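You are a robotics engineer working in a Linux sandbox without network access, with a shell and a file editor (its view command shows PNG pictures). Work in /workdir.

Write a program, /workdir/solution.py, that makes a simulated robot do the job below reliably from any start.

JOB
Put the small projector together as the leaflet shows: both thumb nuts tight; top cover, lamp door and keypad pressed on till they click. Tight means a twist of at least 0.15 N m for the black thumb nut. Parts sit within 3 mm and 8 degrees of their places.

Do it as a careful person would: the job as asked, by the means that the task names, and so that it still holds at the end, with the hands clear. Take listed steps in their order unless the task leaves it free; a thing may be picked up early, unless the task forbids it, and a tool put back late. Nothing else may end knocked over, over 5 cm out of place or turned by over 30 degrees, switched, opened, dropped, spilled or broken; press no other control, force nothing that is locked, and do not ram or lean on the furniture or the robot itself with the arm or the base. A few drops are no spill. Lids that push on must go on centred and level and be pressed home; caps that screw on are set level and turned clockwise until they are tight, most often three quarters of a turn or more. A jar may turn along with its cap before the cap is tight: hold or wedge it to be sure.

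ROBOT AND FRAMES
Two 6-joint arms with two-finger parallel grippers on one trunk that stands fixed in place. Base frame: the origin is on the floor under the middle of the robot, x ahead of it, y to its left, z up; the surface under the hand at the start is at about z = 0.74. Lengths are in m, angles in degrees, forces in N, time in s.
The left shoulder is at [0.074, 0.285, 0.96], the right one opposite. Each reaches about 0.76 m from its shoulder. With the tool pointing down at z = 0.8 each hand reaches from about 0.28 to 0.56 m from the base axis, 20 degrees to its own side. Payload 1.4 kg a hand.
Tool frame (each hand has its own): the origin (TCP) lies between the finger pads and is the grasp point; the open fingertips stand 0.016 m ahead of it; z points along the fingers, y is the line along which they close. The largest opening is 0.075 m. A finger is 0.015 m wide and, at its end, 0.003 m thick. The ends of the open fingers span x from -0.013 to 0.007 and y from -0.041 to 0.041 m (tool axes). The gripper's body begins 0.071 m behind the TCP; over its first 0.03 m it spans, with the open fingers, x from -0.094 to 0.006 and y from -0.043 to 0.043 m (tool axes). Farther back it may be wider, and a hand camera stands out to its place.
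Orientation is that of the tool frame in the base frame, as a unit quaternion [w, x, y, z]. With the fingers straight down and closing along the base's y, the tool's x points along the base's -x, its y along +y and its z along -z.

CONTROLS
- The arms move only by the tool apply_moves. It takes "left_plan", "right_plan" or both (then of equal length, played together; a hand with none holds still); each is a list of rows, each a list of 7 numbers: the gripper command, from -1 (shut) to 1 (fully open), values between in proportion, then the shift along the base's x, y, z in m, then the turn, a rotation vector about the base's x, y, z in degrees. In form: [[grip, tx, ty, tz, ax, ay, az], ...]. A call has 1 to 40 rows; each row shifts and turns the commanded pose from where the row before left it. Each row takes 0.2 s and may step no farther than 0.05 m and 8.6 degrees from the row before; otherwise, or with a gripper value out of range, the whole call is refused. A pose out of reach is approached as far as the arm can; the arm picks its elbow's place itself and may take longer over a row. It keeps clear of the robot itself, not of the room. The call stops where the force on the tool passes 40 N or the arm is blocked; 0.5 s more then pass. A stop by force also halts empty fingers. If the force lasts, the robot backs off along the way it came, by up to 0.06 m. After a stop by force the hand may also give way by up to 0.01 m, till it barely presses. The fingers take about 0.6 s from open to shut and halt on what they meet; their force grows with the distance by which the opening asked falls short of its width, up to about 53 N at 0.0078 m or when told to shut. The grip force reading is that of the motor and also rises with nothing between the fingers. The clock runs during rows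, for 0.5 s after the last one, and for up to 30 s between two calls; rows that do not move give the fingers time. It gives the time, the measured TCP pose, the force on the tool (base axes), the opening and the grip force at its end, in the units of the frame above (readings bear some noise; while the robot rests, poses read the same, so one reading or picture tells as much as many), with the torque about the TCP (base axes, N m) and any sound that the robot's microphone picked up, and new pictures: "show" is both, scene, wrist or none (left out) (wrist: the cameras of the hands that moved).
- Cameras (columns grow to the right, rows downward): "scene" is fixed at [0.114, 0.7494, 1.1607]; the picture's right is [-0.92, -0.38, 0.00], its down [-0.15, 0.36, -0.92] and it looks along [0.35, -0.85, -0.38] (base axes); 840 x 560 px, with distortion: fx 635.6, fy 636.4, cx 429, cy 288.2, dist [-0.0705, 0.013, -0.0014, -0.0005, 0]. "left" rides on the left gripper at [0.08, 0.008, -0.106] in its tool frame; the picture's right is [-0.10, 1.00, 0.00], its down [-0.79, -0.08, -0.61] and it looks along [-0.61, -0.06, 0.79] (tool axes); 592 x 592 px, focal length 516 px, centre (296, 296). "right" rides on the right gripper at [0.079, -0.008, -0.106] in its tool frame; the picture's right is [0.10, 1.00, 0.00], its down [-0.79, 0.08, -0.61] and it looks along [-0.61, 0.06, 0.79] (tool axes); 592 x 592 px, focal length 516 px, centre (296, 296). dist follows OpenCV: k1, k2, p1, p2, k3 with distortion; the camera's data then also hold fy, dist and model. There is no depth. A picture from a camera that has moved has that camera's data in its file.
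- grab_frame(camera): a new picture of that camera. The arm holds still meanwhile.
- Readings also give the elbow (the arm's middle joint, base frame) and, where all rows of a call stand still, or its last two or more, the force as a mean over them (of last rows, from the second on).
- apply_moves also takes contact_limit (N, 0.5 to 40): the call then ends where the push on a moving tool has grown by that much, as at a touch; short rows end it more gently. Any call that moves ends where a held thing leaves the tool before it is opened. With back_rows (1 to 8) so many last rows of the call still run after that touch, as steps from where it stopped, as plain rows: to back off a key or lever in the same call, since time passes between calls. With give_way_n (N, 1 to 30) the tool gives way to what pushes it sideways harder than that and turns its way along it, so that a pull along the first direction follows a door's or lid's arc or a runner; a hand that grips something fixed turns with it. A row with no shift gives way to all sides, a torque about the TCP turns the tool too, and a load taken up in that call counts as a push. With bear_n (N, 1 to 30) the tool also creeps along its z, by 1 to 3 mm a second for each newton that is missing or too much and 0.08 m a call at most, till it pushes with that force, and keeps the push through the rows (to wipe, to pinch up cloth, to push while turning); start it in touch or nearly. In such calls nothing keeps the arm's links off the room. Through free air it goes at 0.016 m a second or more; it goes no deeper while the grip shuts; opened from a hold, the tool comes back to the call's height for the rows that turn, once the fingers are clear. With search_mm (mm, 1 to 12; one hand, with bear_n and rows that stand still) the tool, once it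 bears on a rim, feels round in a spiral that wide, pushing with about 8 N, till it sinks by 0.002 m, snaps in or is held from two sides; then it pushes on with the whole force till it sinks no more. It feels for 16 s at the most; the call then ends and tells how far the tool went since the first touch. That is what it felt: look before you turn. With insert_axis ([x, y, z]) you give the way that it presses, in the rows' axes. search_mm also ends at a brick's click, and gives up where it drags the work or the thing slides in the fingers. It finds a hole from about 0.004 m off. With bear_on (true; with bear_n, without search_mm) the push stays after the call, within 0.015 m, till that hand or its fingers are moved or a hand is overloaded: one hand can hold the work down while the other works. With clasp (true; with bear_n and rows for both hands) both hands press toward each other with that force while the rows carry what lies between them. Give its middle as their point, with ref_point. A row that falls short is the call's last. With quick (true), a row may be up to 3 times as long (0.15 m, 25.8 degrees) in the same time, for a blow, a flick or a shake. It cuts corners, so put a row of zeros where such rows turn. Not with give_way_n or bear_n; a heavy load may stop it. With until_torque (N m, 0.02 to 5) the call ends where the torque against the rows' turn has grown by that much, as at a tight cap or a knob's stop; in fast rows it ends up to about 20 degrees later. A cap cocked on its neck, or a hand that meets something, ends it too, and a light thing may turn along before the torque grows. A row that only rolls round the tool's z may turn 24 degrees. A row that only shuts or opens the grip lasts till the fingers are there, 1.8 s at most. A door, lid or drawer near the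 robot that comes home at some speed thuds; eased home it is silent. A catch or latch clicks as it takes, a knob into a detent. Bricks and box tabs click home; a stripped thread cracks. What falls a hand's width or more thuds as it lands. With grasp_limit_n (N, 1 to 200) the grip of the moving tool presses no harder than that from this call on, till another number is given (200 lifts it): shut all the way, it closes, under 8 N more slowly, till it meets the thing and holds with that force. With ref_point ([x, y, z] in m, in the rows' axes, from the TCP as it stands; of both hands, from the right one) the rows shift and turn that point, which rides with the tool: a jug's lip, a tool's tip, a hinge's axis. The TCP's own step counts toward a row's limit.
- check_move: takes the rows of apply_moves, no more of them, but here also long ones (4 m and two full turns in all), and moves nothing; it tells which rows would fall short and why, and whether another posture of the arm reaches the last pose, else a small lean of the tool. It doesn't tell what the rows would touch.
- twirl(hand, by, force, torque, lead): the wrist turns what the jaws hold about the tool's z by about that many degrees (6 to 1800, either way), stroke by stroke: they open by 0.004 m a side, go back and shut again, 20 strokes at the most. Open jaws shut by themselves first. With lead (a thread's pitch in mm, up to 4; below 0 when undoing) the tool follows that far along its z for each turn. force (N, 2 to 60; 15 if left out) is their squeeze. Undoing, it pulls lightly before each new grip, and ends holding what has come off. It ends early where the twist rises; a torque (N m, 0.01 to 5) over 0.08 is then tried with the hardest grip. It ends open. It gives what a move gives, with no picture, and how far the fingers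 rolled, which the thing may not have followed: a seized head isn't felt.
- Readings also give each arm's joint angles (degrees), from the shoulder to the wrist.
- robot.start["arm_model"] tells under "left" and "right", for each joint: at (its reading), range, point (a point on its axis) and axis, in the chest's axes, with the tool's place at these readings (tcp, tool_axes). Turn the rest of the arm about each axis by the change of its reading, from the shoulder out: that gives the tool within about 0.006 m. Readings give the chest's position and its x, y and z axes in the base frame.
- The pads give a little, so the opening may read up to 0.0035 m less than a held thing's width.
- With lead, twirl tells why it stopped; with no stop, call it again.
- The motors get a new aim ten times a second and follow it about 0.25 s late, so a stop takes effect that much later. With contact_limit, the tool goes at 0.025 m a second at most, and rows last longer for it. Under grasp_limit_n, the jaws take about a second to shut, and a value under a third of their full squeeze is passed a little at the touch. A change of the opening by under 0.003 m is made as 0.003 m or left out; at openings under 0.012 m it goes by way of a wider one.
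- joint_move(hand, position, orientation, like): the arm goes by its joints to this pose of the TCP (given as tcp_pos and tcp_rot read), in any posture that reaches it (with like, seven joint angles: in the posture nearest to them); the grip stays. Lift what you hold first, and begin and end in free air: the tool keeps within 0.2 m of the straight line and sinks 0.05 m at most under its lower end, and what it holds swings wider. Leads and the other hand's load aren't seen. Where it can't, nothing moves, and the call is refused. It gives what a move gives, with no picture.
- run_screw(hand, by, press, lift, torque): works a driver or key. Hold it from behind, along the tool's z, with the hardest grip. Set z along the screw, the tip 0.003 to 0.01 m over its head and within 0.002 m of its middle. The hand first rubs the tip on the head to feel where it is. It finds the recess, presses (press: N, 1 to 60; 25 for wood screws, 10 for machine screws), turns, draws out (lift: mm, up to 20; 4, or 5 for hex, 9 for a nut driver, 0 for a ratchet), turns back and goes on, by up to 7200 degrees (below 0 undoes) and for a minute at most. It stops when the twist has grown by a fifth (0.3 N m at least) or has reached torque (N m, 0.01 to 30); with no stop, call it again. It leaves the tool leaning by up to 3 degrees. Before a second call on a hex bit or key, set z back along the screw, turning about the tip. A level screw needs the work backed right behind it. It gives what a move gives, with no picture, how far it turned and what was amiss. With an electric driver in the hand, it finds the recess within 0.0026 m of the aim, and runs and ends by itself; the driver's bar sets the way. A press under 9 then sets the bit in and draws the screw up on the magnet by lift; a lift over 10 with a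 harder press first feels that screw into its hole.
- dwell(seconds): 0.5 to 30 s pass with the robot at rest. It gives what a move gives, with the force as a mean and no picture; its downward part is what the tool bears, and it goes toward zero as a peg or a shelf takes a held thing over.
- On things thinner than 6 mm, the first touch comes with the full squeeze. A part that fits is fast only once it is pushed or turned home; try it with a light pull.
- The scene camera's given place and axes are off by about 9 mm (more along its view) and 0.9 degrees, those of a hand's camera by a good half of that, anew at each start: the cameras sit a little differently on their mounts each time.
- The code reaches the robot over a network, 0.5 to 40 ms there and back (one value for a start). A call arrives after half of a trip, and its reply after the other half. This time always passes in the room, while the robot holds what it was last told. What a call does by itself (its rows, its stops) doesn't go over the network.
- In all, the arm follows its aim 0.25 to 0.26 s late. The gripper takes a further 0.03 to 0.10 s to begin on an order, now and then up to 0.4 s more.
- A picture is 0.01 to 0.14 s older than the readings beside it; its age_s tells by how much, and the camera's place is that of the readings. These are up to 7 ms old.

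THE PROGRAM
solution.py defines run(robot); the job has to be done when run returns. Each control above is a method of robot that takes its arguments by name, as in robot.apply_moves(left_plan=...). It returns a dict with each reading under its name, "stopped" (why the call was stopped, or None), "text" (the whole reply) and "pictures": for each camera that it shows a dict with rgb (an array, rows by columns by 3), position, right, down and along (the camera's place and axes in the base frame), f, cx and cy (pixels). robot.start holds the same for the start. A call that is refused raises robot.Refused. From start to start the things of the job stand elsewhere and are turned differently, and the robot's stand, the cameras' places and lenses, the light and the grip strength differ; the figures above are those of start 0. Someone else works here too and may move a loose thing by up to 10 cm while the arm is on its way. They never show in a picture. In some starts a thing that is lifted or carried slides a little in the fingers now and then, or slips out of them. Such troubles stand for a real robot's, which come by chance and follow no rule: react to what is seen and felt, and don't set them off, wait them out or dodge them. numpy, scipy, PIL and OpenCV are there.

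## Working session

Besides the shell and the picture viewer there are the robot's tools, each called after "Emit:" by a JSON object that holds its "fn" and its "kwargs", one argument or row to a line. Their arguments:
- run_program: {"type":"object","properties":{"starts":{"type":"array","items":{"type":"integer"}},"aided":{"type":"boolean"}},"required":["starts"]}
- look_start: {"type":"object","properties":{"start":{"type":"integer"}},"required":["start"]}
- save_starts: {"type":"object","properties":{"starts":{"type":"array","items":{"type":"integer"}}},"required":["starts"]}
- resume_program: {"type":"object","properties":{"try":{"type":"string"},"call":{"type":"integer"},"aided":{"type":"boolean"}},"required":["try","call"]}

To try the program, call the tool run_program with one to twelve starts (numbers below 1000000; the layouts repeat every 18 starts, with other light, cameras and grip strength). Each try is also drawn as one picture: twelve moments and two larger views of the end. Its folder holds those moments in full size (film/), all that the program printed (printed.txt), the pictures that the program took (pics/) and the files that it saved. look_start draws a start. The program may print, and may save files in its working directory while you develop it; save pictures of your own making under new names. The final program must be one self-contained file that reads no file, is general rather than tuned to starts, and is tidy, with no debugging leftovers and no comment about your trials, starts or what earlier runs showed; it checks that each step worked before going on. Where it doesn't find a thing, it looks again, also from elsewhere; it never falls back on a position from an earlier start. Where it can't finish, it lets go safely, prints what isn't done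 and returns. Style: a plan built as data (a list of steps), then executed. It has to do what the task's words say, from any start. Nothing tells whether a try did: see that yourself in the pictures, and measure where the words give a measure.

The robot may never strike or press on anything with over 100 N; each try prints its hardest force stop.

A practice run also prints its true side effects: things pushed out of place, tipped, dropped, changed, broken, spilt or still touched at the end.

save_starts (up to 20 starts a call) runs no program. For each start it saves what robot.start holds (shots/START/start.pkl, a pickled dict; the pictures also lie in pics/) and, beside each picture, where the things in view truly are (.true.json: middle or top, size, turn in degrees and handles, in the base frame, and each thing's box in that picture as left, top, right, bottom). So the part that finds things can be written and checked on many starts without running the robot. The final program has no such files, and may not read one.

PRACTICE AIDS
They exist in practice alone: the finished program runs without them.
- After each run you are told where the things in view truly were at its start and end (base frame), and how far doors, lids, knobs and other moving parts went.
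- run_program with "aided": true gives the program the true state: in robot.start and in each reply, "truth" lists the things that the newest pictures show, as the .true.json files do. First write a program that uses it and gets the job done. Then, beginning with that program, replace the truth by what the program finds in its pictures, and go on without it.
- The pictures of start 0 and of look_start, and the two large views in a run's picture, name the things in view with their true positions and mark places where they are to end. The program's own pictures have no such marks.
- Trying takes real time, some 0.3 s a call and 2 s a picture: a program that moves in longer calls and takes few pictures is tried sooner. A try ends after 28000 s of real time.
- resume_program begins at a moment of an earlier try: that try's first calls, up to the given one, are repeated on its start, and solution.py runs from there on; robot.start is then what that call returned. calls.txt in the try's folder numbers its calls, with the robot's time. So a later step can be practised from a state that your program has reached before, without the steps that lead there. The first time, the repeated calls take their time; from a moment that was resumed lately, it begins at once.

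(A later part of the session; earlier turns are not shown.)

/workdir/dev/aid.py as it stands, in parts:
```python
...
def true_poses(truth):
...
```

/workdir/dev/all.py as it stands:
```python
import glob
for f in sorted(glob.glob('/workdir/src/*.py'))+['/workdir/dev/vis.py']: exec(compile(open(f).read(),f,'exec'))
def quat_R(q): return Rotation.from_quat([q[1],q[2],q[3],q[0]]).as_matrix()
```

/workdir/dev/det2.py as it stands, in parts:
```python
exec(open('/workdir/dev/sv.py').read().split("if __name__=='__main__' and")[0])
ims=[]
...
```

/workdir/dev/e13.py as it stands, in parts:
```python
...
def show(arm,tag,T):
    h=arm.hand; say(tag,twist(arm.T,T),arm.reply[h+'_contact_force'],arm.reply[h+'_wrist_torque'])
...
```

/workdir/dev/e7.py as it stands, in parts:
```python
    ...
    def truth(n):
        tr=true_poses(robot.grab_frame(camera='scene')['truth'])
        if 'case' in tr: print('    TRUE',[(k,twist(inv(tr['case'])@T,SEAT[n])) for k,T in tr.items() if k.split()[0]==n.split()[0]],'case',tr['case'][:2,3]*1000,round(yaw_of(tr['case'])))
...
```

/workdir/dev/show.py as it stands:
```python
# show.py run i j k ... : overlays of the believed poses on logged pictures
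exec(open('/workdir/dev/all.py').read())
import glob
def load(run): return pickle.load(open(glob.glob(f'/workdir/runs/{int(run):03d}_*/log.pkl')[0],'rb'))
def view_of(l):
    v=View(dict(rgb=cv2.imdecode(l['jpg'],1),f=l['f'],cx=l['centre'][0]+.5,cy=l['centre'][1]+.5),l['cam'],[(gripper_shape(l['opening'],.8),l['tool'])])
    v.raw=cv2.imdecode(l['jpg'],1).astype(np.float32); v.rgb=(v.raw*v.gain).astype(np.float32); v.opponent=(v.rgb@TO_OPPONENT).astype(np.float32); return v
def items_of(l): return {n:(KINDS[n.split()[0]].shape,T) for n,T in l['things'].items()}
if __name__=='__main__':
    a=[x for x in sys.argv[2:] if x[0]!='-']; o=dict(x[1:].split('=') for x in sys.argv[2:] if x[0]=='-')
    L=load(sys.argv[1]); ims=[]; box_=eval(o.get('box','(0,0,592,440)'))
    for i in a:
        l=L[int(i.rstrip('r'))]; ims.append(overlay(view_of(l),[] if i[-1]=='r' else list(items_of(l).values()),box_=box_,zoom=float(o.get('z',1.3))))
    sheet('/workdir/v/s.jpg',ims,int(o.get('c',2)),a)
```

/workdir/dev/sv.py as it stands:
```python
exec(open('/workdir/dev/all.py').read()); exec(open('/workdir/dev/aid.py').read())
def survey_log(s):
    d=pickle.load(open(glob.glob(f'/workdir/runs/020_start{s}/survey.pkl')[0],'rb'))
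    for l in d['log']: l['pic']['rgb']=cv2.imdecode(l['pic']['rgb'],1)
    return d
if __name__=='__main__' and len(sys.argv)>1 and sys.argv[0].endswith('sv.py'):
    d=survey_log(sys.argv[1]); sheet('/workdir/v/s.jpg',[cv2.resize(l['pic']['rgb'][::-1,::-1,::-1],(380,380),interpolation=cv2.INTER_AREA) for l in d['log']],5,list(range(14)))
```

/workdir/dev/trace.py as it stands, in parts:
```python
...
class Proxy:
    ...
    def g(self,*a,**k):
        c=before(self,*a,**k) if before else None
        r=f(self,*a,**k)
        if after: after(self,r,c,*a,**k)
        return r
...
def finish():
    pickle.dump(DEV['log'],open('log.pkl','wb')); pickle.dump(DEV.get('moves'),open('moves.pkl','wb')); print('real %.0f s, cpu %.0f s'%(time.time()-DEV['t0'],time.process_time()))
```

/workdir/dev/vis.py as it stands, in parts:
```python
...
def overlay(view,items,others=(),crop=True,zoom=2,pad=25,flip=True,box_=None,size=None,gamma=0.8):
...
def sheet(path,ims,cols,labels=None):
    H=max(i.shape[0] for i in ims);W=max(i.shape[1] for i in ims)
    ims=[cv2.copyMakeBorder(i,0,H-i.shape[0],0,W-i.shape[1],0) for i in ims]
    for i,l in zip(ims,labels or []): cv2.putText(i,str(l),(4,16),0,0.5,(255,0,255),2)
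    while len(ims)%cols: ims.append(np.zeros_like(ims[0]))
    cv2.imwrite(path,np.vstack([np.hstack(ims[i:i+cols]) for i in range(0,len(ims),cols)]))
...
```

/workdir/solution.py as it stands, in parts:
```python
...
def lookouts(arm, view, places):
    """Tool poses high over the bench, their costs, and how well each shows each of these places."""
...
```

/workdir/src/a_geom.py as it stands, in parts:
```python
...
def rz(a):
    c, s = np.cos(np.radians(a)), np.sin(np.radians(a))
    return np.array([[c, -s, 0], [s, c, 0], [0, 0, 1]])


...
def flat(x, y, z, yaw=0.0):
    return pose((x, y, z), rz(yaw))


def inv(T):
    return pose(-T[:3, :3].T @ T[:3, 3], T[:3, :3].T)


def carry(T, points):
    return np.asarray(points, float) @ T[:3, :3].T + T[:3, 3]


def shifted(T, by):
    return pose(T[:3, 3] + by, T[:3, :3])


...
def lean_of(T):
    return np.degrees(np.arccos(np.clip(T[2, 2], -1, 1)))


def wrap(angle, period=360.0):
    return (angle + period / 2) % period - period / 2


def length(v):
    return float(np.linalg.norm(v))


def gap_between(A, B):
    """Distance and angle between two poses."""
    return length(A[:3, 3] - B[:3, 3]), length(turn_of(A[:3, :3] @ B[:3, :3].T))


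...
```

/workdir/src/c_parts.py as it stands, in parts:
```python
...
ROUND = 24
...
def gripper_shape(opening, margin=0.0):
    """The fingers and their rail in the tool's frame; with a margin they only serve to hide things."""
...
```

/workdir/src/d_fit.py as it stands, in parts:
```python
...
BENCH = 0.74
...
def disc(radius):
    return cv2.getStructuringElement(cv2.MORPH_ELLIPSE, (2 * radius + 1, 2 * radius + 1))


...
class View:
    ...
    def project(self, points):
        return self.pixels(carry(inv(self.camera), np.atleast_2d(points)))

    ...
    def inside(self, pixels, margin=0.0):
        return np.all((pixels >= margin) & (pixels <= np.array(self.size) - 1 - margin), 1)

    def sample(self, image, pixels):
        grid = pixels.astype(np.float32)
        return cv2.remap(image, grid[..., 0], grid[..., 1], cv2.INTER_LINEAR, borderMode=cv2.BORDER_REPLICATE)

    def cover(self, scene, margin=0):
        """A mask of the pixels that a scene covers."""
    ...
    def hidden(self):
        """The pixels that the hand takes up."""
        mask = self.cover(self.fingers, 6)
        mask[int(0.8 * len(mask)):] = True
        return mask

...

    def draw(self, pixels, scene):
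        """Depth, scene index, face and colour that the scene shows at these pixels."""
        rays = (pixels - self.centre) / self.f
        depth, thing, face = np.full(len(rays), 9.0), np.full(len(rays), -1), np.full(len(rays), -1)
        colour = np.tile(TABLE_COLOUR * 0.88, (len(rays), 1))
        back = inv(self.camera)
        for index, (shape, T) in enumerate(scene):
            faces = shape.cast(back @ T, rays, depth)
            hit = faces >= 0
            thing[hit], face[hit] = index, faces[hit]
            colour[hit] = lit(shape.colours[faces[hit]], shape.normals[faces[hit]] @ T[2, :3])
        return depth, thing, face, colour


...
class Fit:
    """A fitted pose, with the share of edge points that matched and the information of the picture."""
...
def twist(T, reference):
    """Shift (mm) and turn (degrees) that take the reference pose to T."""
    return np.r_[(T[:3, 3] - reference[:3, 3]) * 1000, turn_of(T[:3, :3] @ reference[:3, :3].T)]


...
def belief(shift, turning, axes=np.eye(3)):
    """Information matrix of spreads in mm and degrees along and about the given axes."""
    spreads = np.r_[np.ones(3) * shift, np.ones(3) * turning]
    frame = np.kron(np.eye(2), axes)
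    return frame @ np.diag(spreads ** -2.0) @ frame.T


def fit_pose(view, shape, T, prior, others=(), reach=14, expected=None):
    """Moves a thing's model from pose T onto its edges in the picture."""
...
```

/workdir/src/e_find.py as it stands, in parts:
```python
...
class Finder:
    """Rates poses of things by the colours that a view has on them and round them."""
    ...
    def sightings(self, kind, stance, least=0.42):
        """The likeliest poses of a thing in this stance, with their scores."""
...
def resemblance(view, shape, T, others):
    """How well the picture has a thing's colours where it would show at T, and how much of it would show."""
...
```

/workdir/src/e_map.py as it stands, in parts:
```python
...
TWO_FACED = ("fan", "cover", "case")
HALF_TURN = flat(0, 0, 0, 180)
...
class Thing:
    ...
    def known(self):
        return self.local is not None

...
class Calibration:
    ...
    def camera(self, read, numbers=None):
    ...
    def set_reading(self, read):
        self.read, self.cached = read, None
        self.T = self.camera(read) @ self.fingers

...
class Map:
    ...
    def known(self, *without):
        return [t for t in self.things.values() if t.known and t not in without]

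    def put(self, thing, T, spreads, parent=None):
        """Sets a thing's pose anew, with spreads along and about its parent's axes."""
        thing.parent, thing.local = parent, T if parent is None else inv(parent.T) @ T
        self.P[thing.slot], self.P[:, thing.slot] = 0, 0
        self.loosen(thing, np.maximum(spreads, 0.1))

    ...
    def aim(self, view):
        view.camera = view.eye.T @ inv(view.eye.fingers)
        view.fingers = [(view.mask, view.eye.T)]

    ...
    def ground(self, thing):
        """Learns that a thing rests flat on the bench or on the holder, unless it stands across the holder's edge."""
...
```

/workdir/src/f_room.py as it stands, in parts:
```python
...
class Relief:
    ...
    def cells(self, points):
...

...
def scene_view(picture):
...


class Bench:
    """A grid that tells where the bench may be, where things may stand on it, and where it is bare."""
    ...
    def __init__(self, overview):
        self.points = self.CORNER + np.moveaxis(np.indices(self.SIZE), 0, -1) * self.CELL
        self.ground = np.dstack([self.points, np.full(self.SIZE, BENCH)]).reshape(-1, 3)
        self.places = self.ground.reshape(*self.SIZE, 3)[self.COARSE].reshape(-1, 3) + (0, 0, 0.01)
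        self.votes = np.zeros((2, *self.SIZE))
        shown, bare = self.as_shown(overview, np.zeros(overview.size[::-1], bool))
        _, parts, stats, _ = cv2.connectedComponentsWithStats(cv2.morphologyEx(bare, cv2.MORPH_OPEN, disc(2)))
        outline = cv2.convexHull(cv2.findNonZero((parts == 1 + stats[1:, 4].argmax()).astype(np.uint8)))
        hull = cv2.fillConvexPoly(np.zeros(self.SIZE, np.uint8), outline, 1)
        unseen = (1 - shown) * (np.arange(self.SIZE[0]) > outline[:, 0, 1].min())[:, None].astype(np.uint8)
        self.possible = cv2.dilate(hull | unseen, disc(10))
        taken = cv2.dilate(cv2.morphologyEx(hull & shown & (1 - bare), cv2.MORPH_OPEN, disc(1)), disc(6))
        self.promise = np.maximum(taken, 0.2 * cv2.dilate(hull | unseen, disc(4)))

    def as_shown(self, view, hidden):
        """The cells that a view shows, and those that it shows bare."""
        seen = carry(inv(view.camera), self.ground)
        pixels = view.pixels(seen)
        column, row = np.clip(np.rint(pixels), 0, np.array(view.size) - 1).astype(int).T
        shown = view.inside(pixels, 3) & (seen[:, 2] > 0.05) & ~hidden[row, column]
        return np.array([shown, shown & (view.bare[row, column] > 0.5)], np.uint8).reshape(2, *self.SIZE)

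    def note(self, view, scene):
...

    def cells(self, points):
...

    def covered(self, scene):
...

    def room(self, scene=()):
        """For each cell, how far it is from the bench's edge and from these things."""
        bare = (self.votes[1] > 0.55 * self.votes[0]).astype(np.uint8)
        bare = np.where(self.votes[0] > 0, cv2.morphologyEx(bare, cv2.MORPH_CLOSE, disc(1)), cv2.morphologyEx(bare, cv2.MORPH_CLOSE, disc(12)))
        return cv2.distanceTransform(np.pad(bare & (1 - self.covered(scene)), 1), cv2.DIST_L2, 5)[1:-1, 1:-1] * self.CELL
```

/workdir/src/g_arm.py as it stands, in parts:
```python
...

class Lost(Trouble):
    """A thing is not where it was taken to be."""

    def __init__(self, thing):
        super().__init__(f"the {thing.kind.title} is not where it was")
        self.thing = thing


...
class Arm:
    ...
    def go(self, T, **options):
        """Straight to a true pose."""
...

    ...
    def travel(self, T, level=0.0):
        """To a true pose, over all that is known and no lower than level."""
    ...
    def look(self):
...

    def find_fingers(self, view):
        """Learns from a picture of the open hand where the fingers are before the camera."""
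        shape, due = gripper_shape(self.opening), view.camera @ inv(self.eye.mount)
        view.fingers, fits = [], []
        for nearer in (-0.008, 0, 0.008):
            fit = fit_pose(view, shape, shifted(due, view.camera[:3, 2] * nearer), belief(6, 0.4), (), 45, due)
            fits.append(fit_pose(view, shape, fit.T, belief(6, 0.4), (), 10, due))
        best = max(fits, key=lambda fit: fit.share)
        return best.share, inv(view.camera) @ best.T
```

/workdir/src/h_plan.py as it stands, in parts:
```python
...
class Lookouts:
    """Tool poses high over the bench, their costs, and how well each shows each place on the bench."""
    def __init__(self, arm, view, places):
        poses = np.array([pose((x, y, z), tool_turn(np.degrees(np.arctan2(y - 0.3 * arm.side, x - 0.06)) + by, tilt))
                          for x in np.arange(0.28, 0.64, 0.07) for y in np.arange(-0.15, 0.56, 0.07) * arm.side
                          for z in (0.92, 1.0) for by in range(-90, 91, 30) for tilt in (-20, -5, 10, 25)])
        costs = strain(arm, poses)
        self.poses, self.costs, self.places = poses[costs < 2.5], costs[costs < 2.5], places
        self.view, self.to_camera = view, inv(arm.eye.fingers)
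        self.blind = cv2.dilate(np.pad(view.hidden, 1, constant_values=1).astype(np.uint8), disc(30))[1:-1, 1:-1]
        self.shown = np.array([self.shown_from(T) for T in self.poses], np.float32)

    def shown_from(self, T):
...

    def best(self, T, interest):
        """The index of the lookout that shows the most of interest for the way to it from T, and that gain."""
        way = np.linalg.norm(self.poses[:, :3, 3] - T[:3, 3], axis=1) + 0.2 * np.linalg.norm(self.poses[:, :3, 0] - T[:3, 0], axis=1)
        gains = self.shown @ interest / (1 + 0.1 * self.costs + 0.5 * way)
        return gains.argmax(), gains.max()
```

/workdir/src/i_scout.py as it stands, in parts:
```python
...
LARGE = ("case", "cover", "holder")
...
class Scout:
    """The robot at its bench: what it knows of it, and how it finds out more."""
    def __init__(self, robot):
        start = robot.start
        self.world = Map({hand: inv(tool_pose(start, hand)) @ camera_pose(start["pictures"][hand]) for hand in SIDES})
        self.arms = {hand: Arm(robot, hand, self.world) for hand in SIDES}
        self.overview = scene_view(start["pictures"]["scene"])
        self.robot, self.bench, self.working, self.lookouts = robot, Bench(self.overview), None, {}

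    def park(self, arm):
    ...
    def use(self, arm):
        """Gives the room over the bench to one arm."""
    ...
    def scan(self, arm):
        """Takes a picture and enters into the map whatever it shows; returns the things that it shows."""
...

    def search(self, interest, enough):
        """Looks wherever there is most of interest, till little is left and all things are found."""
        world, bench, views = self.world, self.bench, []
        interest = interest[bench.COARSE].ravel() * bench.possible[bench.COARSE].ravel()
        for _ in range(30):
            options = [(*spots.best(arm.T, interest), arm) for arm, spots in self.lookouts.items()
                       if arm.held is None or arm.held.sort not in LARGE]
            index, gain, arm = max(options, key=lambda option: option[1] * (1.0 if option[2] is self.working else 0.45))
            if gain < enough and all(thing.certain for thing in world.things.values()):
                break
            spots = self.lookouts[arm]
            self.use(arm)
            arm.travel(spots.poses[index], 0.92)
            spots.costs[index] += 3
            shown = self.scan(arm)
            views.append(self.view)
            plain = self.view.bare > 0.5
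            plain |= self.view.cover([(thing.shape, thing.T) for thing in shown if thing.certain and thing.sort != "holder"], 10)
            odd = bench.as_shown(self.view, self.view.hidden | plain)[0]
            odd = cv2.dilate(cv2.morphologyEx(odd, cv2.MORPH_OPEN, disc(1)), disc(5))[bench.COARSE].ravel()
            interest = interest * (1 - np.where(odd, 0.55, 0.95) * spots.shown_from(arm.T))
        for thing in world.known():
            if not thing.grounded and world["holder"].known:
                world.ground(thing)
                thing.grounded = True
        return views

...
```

View /workdir/v/s.jpg

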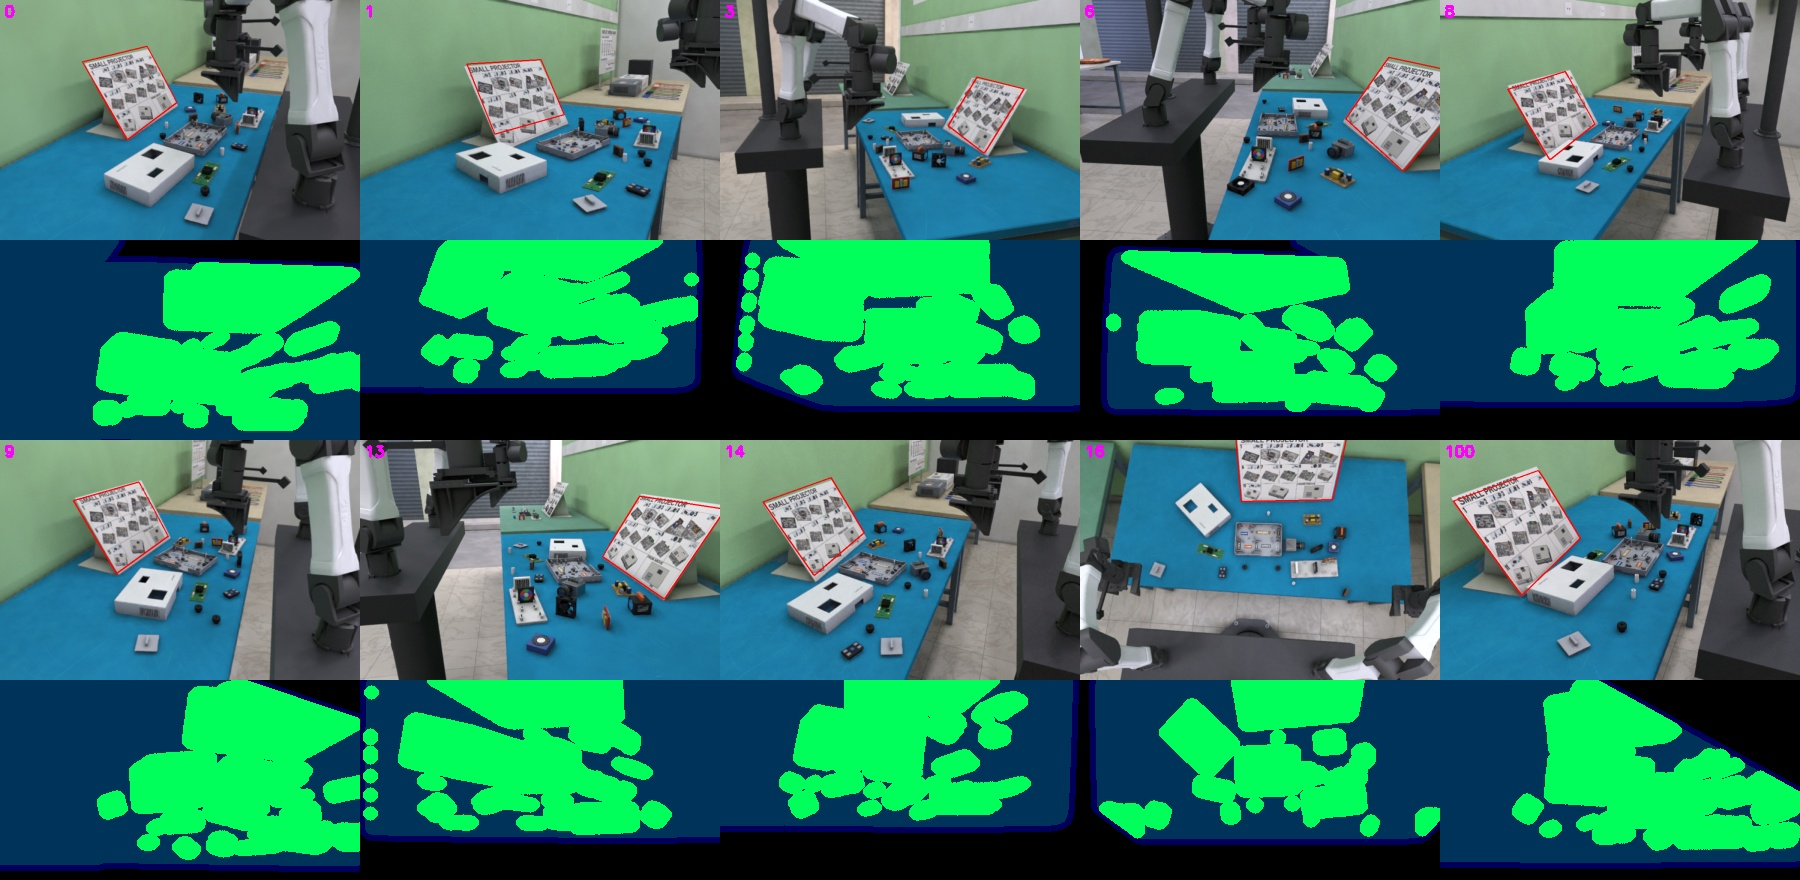

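```bash
cd /workdir; python - <<'P'
p='/workdir/src/f_room.py'; s=open(p).read()
a=s.index('        outline = cv2.convexHull(cv2.findNonZero'); b=s.index('    def as_shown')
s=s[:a]+'''        top = cv2.findNonZero((parts == 1 + stats[1:, 4].argmax()).astype(np.uint8))
        self.top = cv2.fillConvexPoly(np.zeros(self.SIZE, np.uint8), cv2.boxPoints(cv2.minAreaRect(top)).astype(np.int32), 1)
        taken = cv2.morphologyEx(cv2.erode(self.top, disc(3)) & shown & (1 - bare), cv2.MORPH_OPEN, disc(1))
        first_row = top[..., 1].min()
        self.top[first_row:] |= 1 - shown[first_row:]
        self.possible = cv2.dilate(self.top, disc(10))
        self.promise = np.maximum(cv2.dilate(taken, disc(6)), 0.2 * cv2.dilate(self.top, disc(4)))

'''+s[b:]
s=s.replace('''    def room(self, scene=()):''','''    def leaflet_pose(self, scene):
        """The leaflet's foot is where a wide stretch that is not bare begins behind the things."""
        taken = np.sign(self.votes[0] - 2 * self.votes[1]) * cv2.erode(self.top, disc(8))
        taken = np.where(self.covered(scene), -1, taken).astype(np.float32)
        offsets, best = np.moveaxis(np.mgrid[-35:36, -65:66], 0, -1) * self.CELL, []
        for yaw in range(-15, 16, 3):
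            x, y = np.moveaxis(offsets @ rz(yaw)[:2, :2], -1, 0)
            pattern = (np.abs(y) < 0.22) * (x > -0.02) * (x < 0.06) * np.sign(x)
            scores = cv2.filter2D(taken, -1, pattern.astype(np.float32), borderType=cv2.BORDER_CONSTANT)
            scores[self.points[..., 0] < 0.5] = -np.inf
            best.append((scores.max(), flat(*self.points.reshape(-1, 2)[scores.argmax()], BENCH, yaw)))
        return max(best, key=lambda item: item[0])[1]

    def room(self, scene=()):''')
open(p,'w').write(s)
p='/workdir/src/d_fit.py'; s=open(p).read()
s=s.replace('''    def draw(self, pixels, scene):''','''    def without_colours(self):
        lean = copy.copy(self)
        lean.raw = lean.rgb = lean.opponent = None
        return lean

    def draw(self, pixels, scene):''')
open(p,'w').write(s)
p='/workdir/src/i_scout.py'; s=open(p).read()
s=s.replace("        self.overview = scene_view(start[\"pictures\"][\"scene\"])\n        self.robot, self.bench, self.working, self.lookouts = robot, Bench(self.overview), None, {}","        self.bench = Bench(scene_view(start[\"pictures\"][\"scene\"]))\n        self.robot, self.working, self.lookouts = robot, None, {}")
a=s.index('    def search(self')
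s=s[:a]+'''    def missing(self):
        return [thing for thing in self.world.things.values() if not thing.certain and thing.sort != "leaflet"]

    def search(self, interest, done):
        """Looks wherever there is most of interest, till the gain that is left says it is done; returns the views."""
        bench, views = self.bench, []
        interest = (interest * bench.possible)[bench.COARSE].ravel()
        costs = {arm: spots.costs.copy() for arm, spots in self.lookouts.items() if arm.held is None or arm.held.sort not in LARGE}
        for _ in range(32):
            options = [(*self.lookouts[arm].best(arm.T, interest, costs[arm]), arm) for arm in costs]
            index, gain, arm = max(options, key=lambda option: option[1] * (1.0 if option[2] is self.working else 0.45))
            if done(gain):
                break
            self.use(arm)
            arm.travel(self.lookouts[arm].poses[index], 0.92)
            costs[arm][index] += 10
            shown = [(thing.shape, thing.T) for thing in self.scan(arm) if thing.certain and thing.sort != "holder"]
            odd = bench.as_shown(self.view, self.view.hidden | (self.view.bare > 0.5) | self.view.cover(shown, 10))[0]
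            odd = cv2.dilate(cv2.morphologyEx(odd, cv2.MORPH_OPEN, disc(1)), disc(5))[bench.COARSE].ravel()
            interest = interest * (1 - np.where(odd, 0.6, 0.95) * self.lookouts[arm].shown_from(arm.T))
            views.append(self.view.without_colours())
        self.ground_all()
        return views

    def ground_all(self):
        for thing in self.world.known():
            if not thing.grounded and self.world["holder"].known:
                self.world.ground(thing)
                thing.grounded = True

    def chart(self, views):
        """Notes where these views show the bare bench, and where the leaflet stands."""
        scene = [(thing.shape, thing.T) for thing in self.world.known()]
        for view in views:
            view.camera = view.eye.camera(view.read)
            self.bench.note(view, scene)
        self.bench.votes += self.bench.covered(scene)
        self.world.put(self.world["leaflet"], self.bench.leaflet_pose(scene), np.zeros(6))

    def survey(self):
        """Gets to know the hands, the bench and all that is on it."""
        for arm in self.arms.values():
            self.park(arm)
        for arm in self.arms.values():
            self.lookouts[arm] = Lookouts(arm, arm.find_fingers(), self.bench.places)
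        self.chart(self.search(self.bench.promise, lambda gain: gain < 12 and not self.missing()))
        return True

    def find(self, thing):
        """Looks for a thing, first about where it was last seen and then all over the bench."""
        near = np.zeros(self.bench.SIZE) if thing.last is None else np.sum((self.bench.points - thing.last[:2]) ** 2, -1)
        self.search(np.exp(-near / 0.09 ** 2) + 0.02, lambda gain: thing.certain)
        if not thing.known:
            raise Impossible(f"the {thing.kind.title} is nowhere to be seen")
'''
open(p,'w').write(s)
p='/workdir/src/h_plan.py'; s=open(p).read()
s=s.replace("def best(self, T, interest):","def best(self, T, interest, costs):").replace("(1 + 0.1 * self.costs + 0.5 * way)","(1 + 0.1 * costs + 0.5 * way)")
s=s.replace("self.view, self.to_camera = view, inv(arm.eye.fingers)","self.view, self.to_camera = view.without_colours(), inv(arm.eye.fingers)")
open(p,'w').write(s)
p='/workdir/src/g_arm.py'; s=open(p).read()
s=s.replace('''class Lost(Trouble):''','''class Impossible(Exception):
    """The work cannot go on."""


class Lost(Trouble):''')
a=s.index('    def find_fingers')
s=s[:a]+'''    def find_fingers(self):
        """Learns where the open fingers are before the camera, from another side if need be; returns the view."""
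        best = Fit(None)
        for yaw in (0, -30, 30):
            if yaw:
                self.go(self.T @ flat(0, 0, 0, yaw))
            view = self.look()
            shape, due = gripper_shape(self.opening), view.camera @ inv(self.eye.mount)
            view.fingers = []
            for nearer in (-0.008, 0, 0.008):
                fit = fit_pose(view, shape, shifted(due, view.camera[:3, 2] * nearer), belief(6, 0.4), (), 45, due)
                fit = fit_pose(view, shape, fit.T, belief(6, 0.4), (), 10, due)
                fit.T = inv(view.camera) @ fit.T
                best = max(best, fit, key=lambda fit: fit.share)
            if best.share > 0.65:
                break
        if best.share < 0.3:
            raise Impossible(f"the {self.hand} camera does not show the fingers")
        self.eye.fingers = best.T
        self.eye.set_reading(self.read)
        self.world.aim(view)
        return view
'''
open(p,'w').write(s)
P
cat > dev/det3.py <<'E'
# replay of logged surveys through Scout.scan
exec(open('/workdir/dev/sv.py').read().split("if __name__=='__main__' and")[0])
V='-v' in sys.argv
def replay(s):
    d=survey_log(s)
    class R:
        start=pickle.load(open(f'/workdir/shots/{s}/start.pkl','rb'))
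        def grab_frame(camera): return dict(pictures={camera:R.l['pic']})
    j=Scout(R); views=[]; t0=time.time(); truth={}; j.all=[]
    for i,l in enumerate(d['log']):
        a=j.arms[l['hand']]; R.l=l; a.opening=l['opening']; a.read=l['read']
        for t in l['truth'] or []: truth[(t['name'],tuple(t['centre']))]=t
        if i<2: a.go=lambda *x:None; a.find_fingers(); continue
        t1=time.time(); c=j.scan(a); views.append(j.view.without_colours()); j.all.append((j.view,c))
        if V: print(i,l['hand'],'%.1fs'%(time.time()-t1),' '.join(f'{t.name}:{t.merit:.2f}' for t in c))
    j.ground_all(); j.chart(views); j.truth=true_poses(list(truth.values())); j.cpu=time.time()-t0
    return j
def judge(s,j):
    w=j.world; pairs=[]
    for t in w.known():
        c=[T for n,T in j.truth.items() if n.split()[0]==t.sort]
        if c: pairs.append((t,min(c,key=lambda T:gap_between(T,t.T)[0])))
    good=[(t,T) for t,T in pairs if gap_between(T,t.T)[0]<.05 and lean_of(t.T)<45]
    A=np.array([t.T[:2,3] for t,T in good]);B=np.array([T[:2,3] for t,T in good]); a,b=A-A.mean(0),B-B.mean(0)
    ang=np.degrees(np.arctan2((a[:,0]*b[:,1]-a[:,1]*b[:,0]).sum(),(a*b).sum())); M=flat(*B.mean(0),0,ang)@flat(*-A.mean(0),0)
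    out=[]
    for t,T in pairs:
        e=twist(M@t.T,T); y=wrap(e[5],360/t.kind.symmetry) if t.kind.symmetry<ROUND else 0
        if length(e[:2])>2.5 or abs(e[2])>1.2 or abs(y)>2.5 or lean_of(t.T)>1.5: out.append(f'{t.name} {e[:3].round(0)} y{y:.0f} lean{lean_of(t.T):.0f}')
    print(s,'cpu %.0f'%j.cpu,'missing',[t.name for t in j.missing()],'shift',((B-A).mean(0)*1000).round(0),round(ang,1),'facing',[round(w[n].facing,2) for n in TWO_FACED],'| '+'; '.join(out))
def chart(j):
    b=j.bench; im=np.dstack([(b.room()>0)*150,(b.votes[0]>0)*60,b.top*60]).astype(np.uint8)
    for t in j.world.known():
        x,y=b.cells(carry(t.T,t.shape.corners)); cv2.polylines(im,[cv2.convexHull(np.c_[y,x].astype(np.int32))],True,(255,255,255))
    return im[::-1,::-1].copy()
if sys.argv[0].endswith('det3.py'):
    ims=[]
    for s in [a for a in sys.argv[1:] if a[0]!='-']:
        j=replay(s); judge(s,j); ims.append(chart(j)); cv2.imwrite(f'/workdir/v/chart{s}.png',ims[-1])
E
python dev/det3.py 14 -v & python dev/det3.py 8 -v > /tmp/o8; wait; cat /tmp/o8
```

```text
2 left 6.7s door:2.64 keypad:2.04 video:1.76 nut 1:1.76
3 left 6.2s door:2.76 keypad:2.04 nut 1:1.76
4 left 4.9s door:2.76 keypad:2.04 optics:1.84 spacer 1:1.85 nut 2:1.75 nut 1:1.76 video:1.76
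5 left 5.9s door:2.76 holder:1.86 keypad:2.04 nut 2:1.75 cover:2.72 case:2.27 nut 1:1.76 video:1.76
6 left 4.1s 
7 left 3.0s keypad:2.04 cover:2.72 nut 1:1.76
8 right 6.2s holder:2.85 ballast:1.63
9 right 4.4s spacer 2:2.00 holder:2.85 ballast:1.63
10 right 2.7s holder:2.85 ballast:1.63 blower:2.36
11 right 6.7s door:2.76 optics:1.84 nut 2:1.75 spacer 1:1.86 filter:2.08 cover:2.72 fan:1.65 keypad:2.04 case:2.27 nut 1:1.76 speaker:1.90 video:1.90
12 right 2.1s holder:2.85 ballast:1.63
13 right 2.0s spacer 2:2.00 blower:2.36 holder:2.85 filter:2.08 fan:1.65 case:2.27 speaker:1.90 mains:1.63
14 cpu 56 missing ['wheel', 'fan', 'lamp'] shift [-2. 16.] 1.6 facing [np.float64(0.01), np.float64(0.1), np.float64(0.15)] | 
2 left 7.8s fan:0.82 door:2.54 cover:2.47
3 left 4.9s door:2.56 nut 2:1.80 spacer 1:1.82 cover:2.47 nut 1:1.82 video:1.79
4 left 2.7s video:1.79 door:2.56 keypad:1.93 cover:2.47
5 left 4.3s door:3.03
6 left 6.7s spacer 2:1.82 lamp:1.88 blower:2.34 speaker:1.59 optics:1.89 spacer 1:1.82 cover:2.47 nut 1:1.82 video:1.79 mains:1.45
7 left 2.1s door:3.03 cover:2.47
8 right 6.7s lamp:1.88 holder:1.75 optics:1.89 filter:1.85 fan:1.63 mains:1.60
9 right 4.2s lamp:1.88 blower:2.34 speaker:1.59 holder:1.75 optics:1.89 keypad:1.93 fan:1.63 case:2.40
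10 right 2.4s lamp:1.88 ballast:1.85 mains:1.60
11 right 2.9s spacer 2:1.82 speaker:1.59 holder:1.75 filter:1.85 fan:1.63 case:2.40
12 right 4.5s holder:1.75 mains:1.60
13 right 3.0s spacer 2:1.82 lamp:1.88 blower:2.34 speaker:1.59 holder:1.75 optics:1.89 cover:2.47 filter:1.85 fan:1.63 case:2.40
8 cpu 53 missing ['wheel', 'fan'] shift [ -1. -17.] -3.0 facing [np.float64(0.0), np.float64(0.19), np.float64(0.17)] | fan [ 0. -0.  0.] y180 lean0; ballast [ 2. -3. -0.] y-1 lean0; mains [ 1. -3.  0.] y-1 lean0
```

```bash
cd /workdir; cat > dev/det4.py <<'E'
# crops of a kind at its true place in replayed surveys
exec(open('/workdir/dev/det3.py').read().split("if sys.argv[0]")[0])
names=sys.argv[1].split(','); ims=[]; lab=[]
for s in sys.argv[2:]:
    j=replay(s); w=j.world
    for n in names:
        ref=w['case']; T=w[n].T if w[n].known else ref.T@inv(j.truth['case'])@j.truth[n]
        for i,(v,c) in enumerate(j.all):
            v.camera=v.eye.camera(v.read); v.fingers=[(v.mask,v.camera@v.eye.fingers)]; sh=w[n].shape; oth=[(t.shape,t.T) for t in w.known(w[n],w['leaflet'])]
            r=resemblance(v,sh,T,oth)
            if r[1]<.6: continue
            f=fit_pose(v,sh,T,belief(5,1),oth,14); r=resemblance(v,sh,f.T,oth); r2=resemblance(v,sh,f.T@HALF_TURN,oth)
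            F=Finder(v,v.hidden,v.cover([(sh,f.T)])); sk=max([a for a,_ in F.sightings(w[n].sort,0,.2)]+[0])
            p=v.project(carry(f.T,w[n].kind.middle))[0].astype(int); b=(max(0,p[0]-55),max(0,p[1]-55),p[0]+55,p[1]+55)
            ims+=[overlay(v,[],box_=b,zoom=1.8),overlay(v,[(sh,f.T)],oth,box_=b,zoom=1.8)]; lab+=[f'{s}/{i+2} sk{sk:.2f}',f'{f.share:.2f} r{r[0]:.2f}/{r2[0]:.2f}']
sheet('/workdir/v/s.jpg',ims,8,lab)
E
python dev/det4.py wheel,fan 8 3
```

```text
(no output)
```

View /workdir/v/s.jpg

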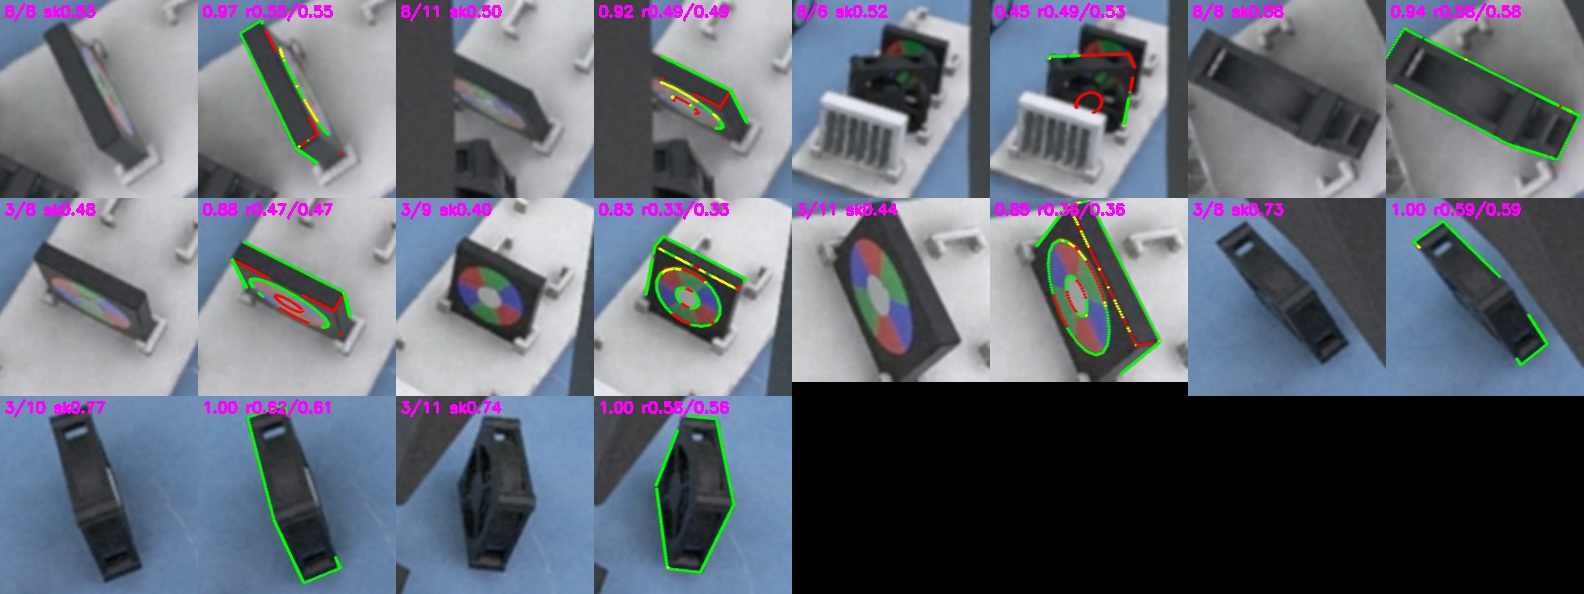

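```bash
cd /workdir; cat > /tmp/w.py <<'E'
exec(open('/workdir/dev/show.py').read().split("if __name__")[0])
L=load(11); ims=[]; lab=[]; best=[]
for i,l in enumerate(L):
    if 'wheel' not in l['things']: continue
    T=l['things']['wheel']; e=carry(inv(T),l['cam'][:3,3])-(0,0,.024); v=view_of(l); p=v.project(carry(T,(0,0,.024)))
    if v.inside(p,60)[0] and not v.hidden[int(p[0,1]),int(p[0,0])]: best.append((abs(e[1])/length(e)**2,i,np.sign(e[1])))
for sg in(1,-1):
  for _,i,s in sorted([b for b in best if b[2]==sg])[::-1][:3]:
    l=L[i]; v=view_of(l); T=l['things']['wheel']; g=np.mgrid[50:-4:-.25,-27:27:.25]; P=np.stack([-s*g[1],0*g[0]+4*s,g[0]],-1).reshape(-1,3)/1000
    im=v.sample(v.rgb,v.project(carry(T,P)).reshape(*g[0].shape,2)); ims.append(np.clip(im,0,255).astype(np.uint8)[:,:,::-1].copy()); lab.append(f'{i} {s}')
    print(i,s,[im[int((50-24.5-12*np.sin(a))*4),int((27+12*np.cos(a))*4)].round().tolist() for a in np.radians([0,60,120])])
sheet('/workdir/v/s.jpg',ims,6,lab)
E
python /tmp/w.py; python -m cProfile -s tottime dev/det3.py 3 2>&1 | head -22 | cut -c1-170
```

```text
38 1.0 [[96.0, 43.0, 10.0], [101.0, 49.0, 26.0], [69.0, 37.0, 23.0]]
39 1.0 [[45.0, 50.0, 54.0], [6.0, 17.0, 50.0], [36.0, 25.0, 13.0]]
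33 1.0 [[87.0, 25.0, 44.0], [25.0, 47.0, 93.0], [90.0, 65.0, 48.0]]
58 -1.0 [[100.0, 109.0, 103.0], [11.0, 26.0, 42.0], [47.0, 15.0, 12.0]]
59 -1.0 [[36.0, 42.0, 39.0], [12.0, 25.0, 38.0], [43.0, 16.0, 11.0]]
78 -1.0 [[128.0, 138.0, 143.0], [11.0, 28.0, 50.0], [49.0, 19.0, 9.0]]
3 cpu 55 missing ['wheel', 'filter'] shift [10.  0.] -0.4 facing [np.float64(0.05), np.float64(0.07), np.float64(0.08)] | ballast [-1. -2.  0.] y0 lean0; blower [ 1. -3. 
         13323844 function calls (13305287 primitive calls) in 56.447 seconds

   Ordered by: internal time

   ncalls  tottime  percall  cumtime  percall filename:lineno(function)
   697861   12.207    0.000   12.207    0.000 {method 'reduce' of 'numpy.ufunc' objects}
     6834   10.035    0.001   27.753    0.004 e_find.py:74(rate)
    13763    6.925    0.001   13.402    0.001 e_find.py:57(alike)
    10901    4.604    0.000    7.108    0.001 b_solids.py:73(cast)
      259    1.147    0.004   34.701    0.134 e_find.py:93(sightings)
     1966    1.018    0.001    8.295    0.004 d_fit.py:107(__init__)
     1916    1.007    0.001    5.432    0.003 d_fit.py:150(search)
   408089    0.929    0.000    2.235    0.000 _linalg.py:2623(norm)
     5748    0.882    0.000    0.882    0.000 {remap}
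    27336    0.882    0.000    0.882    0.000 e_find.py:80(<genexpr>)
     5748    0.835    0.000    1.620    0.000 d_fit.py:165(<genexpr>)
     6384    0.625    0.000    0.731    0.000 _shape_base_impl.py:61(take_along_axis)
    39784    0.615    0.000    0.795    0.000 _index_tricks_impl.py:344(__getitem__)
     7664    0.604    0.000    1.542    0.000 d_fit.py:155(<genexpr>)
     2156    0.548    0.000    6.128    0.003 d_fit.py:90(draw)
      684    0.452    0.001   18.642    0.027 d_fit.py:222(fit_pose)
```

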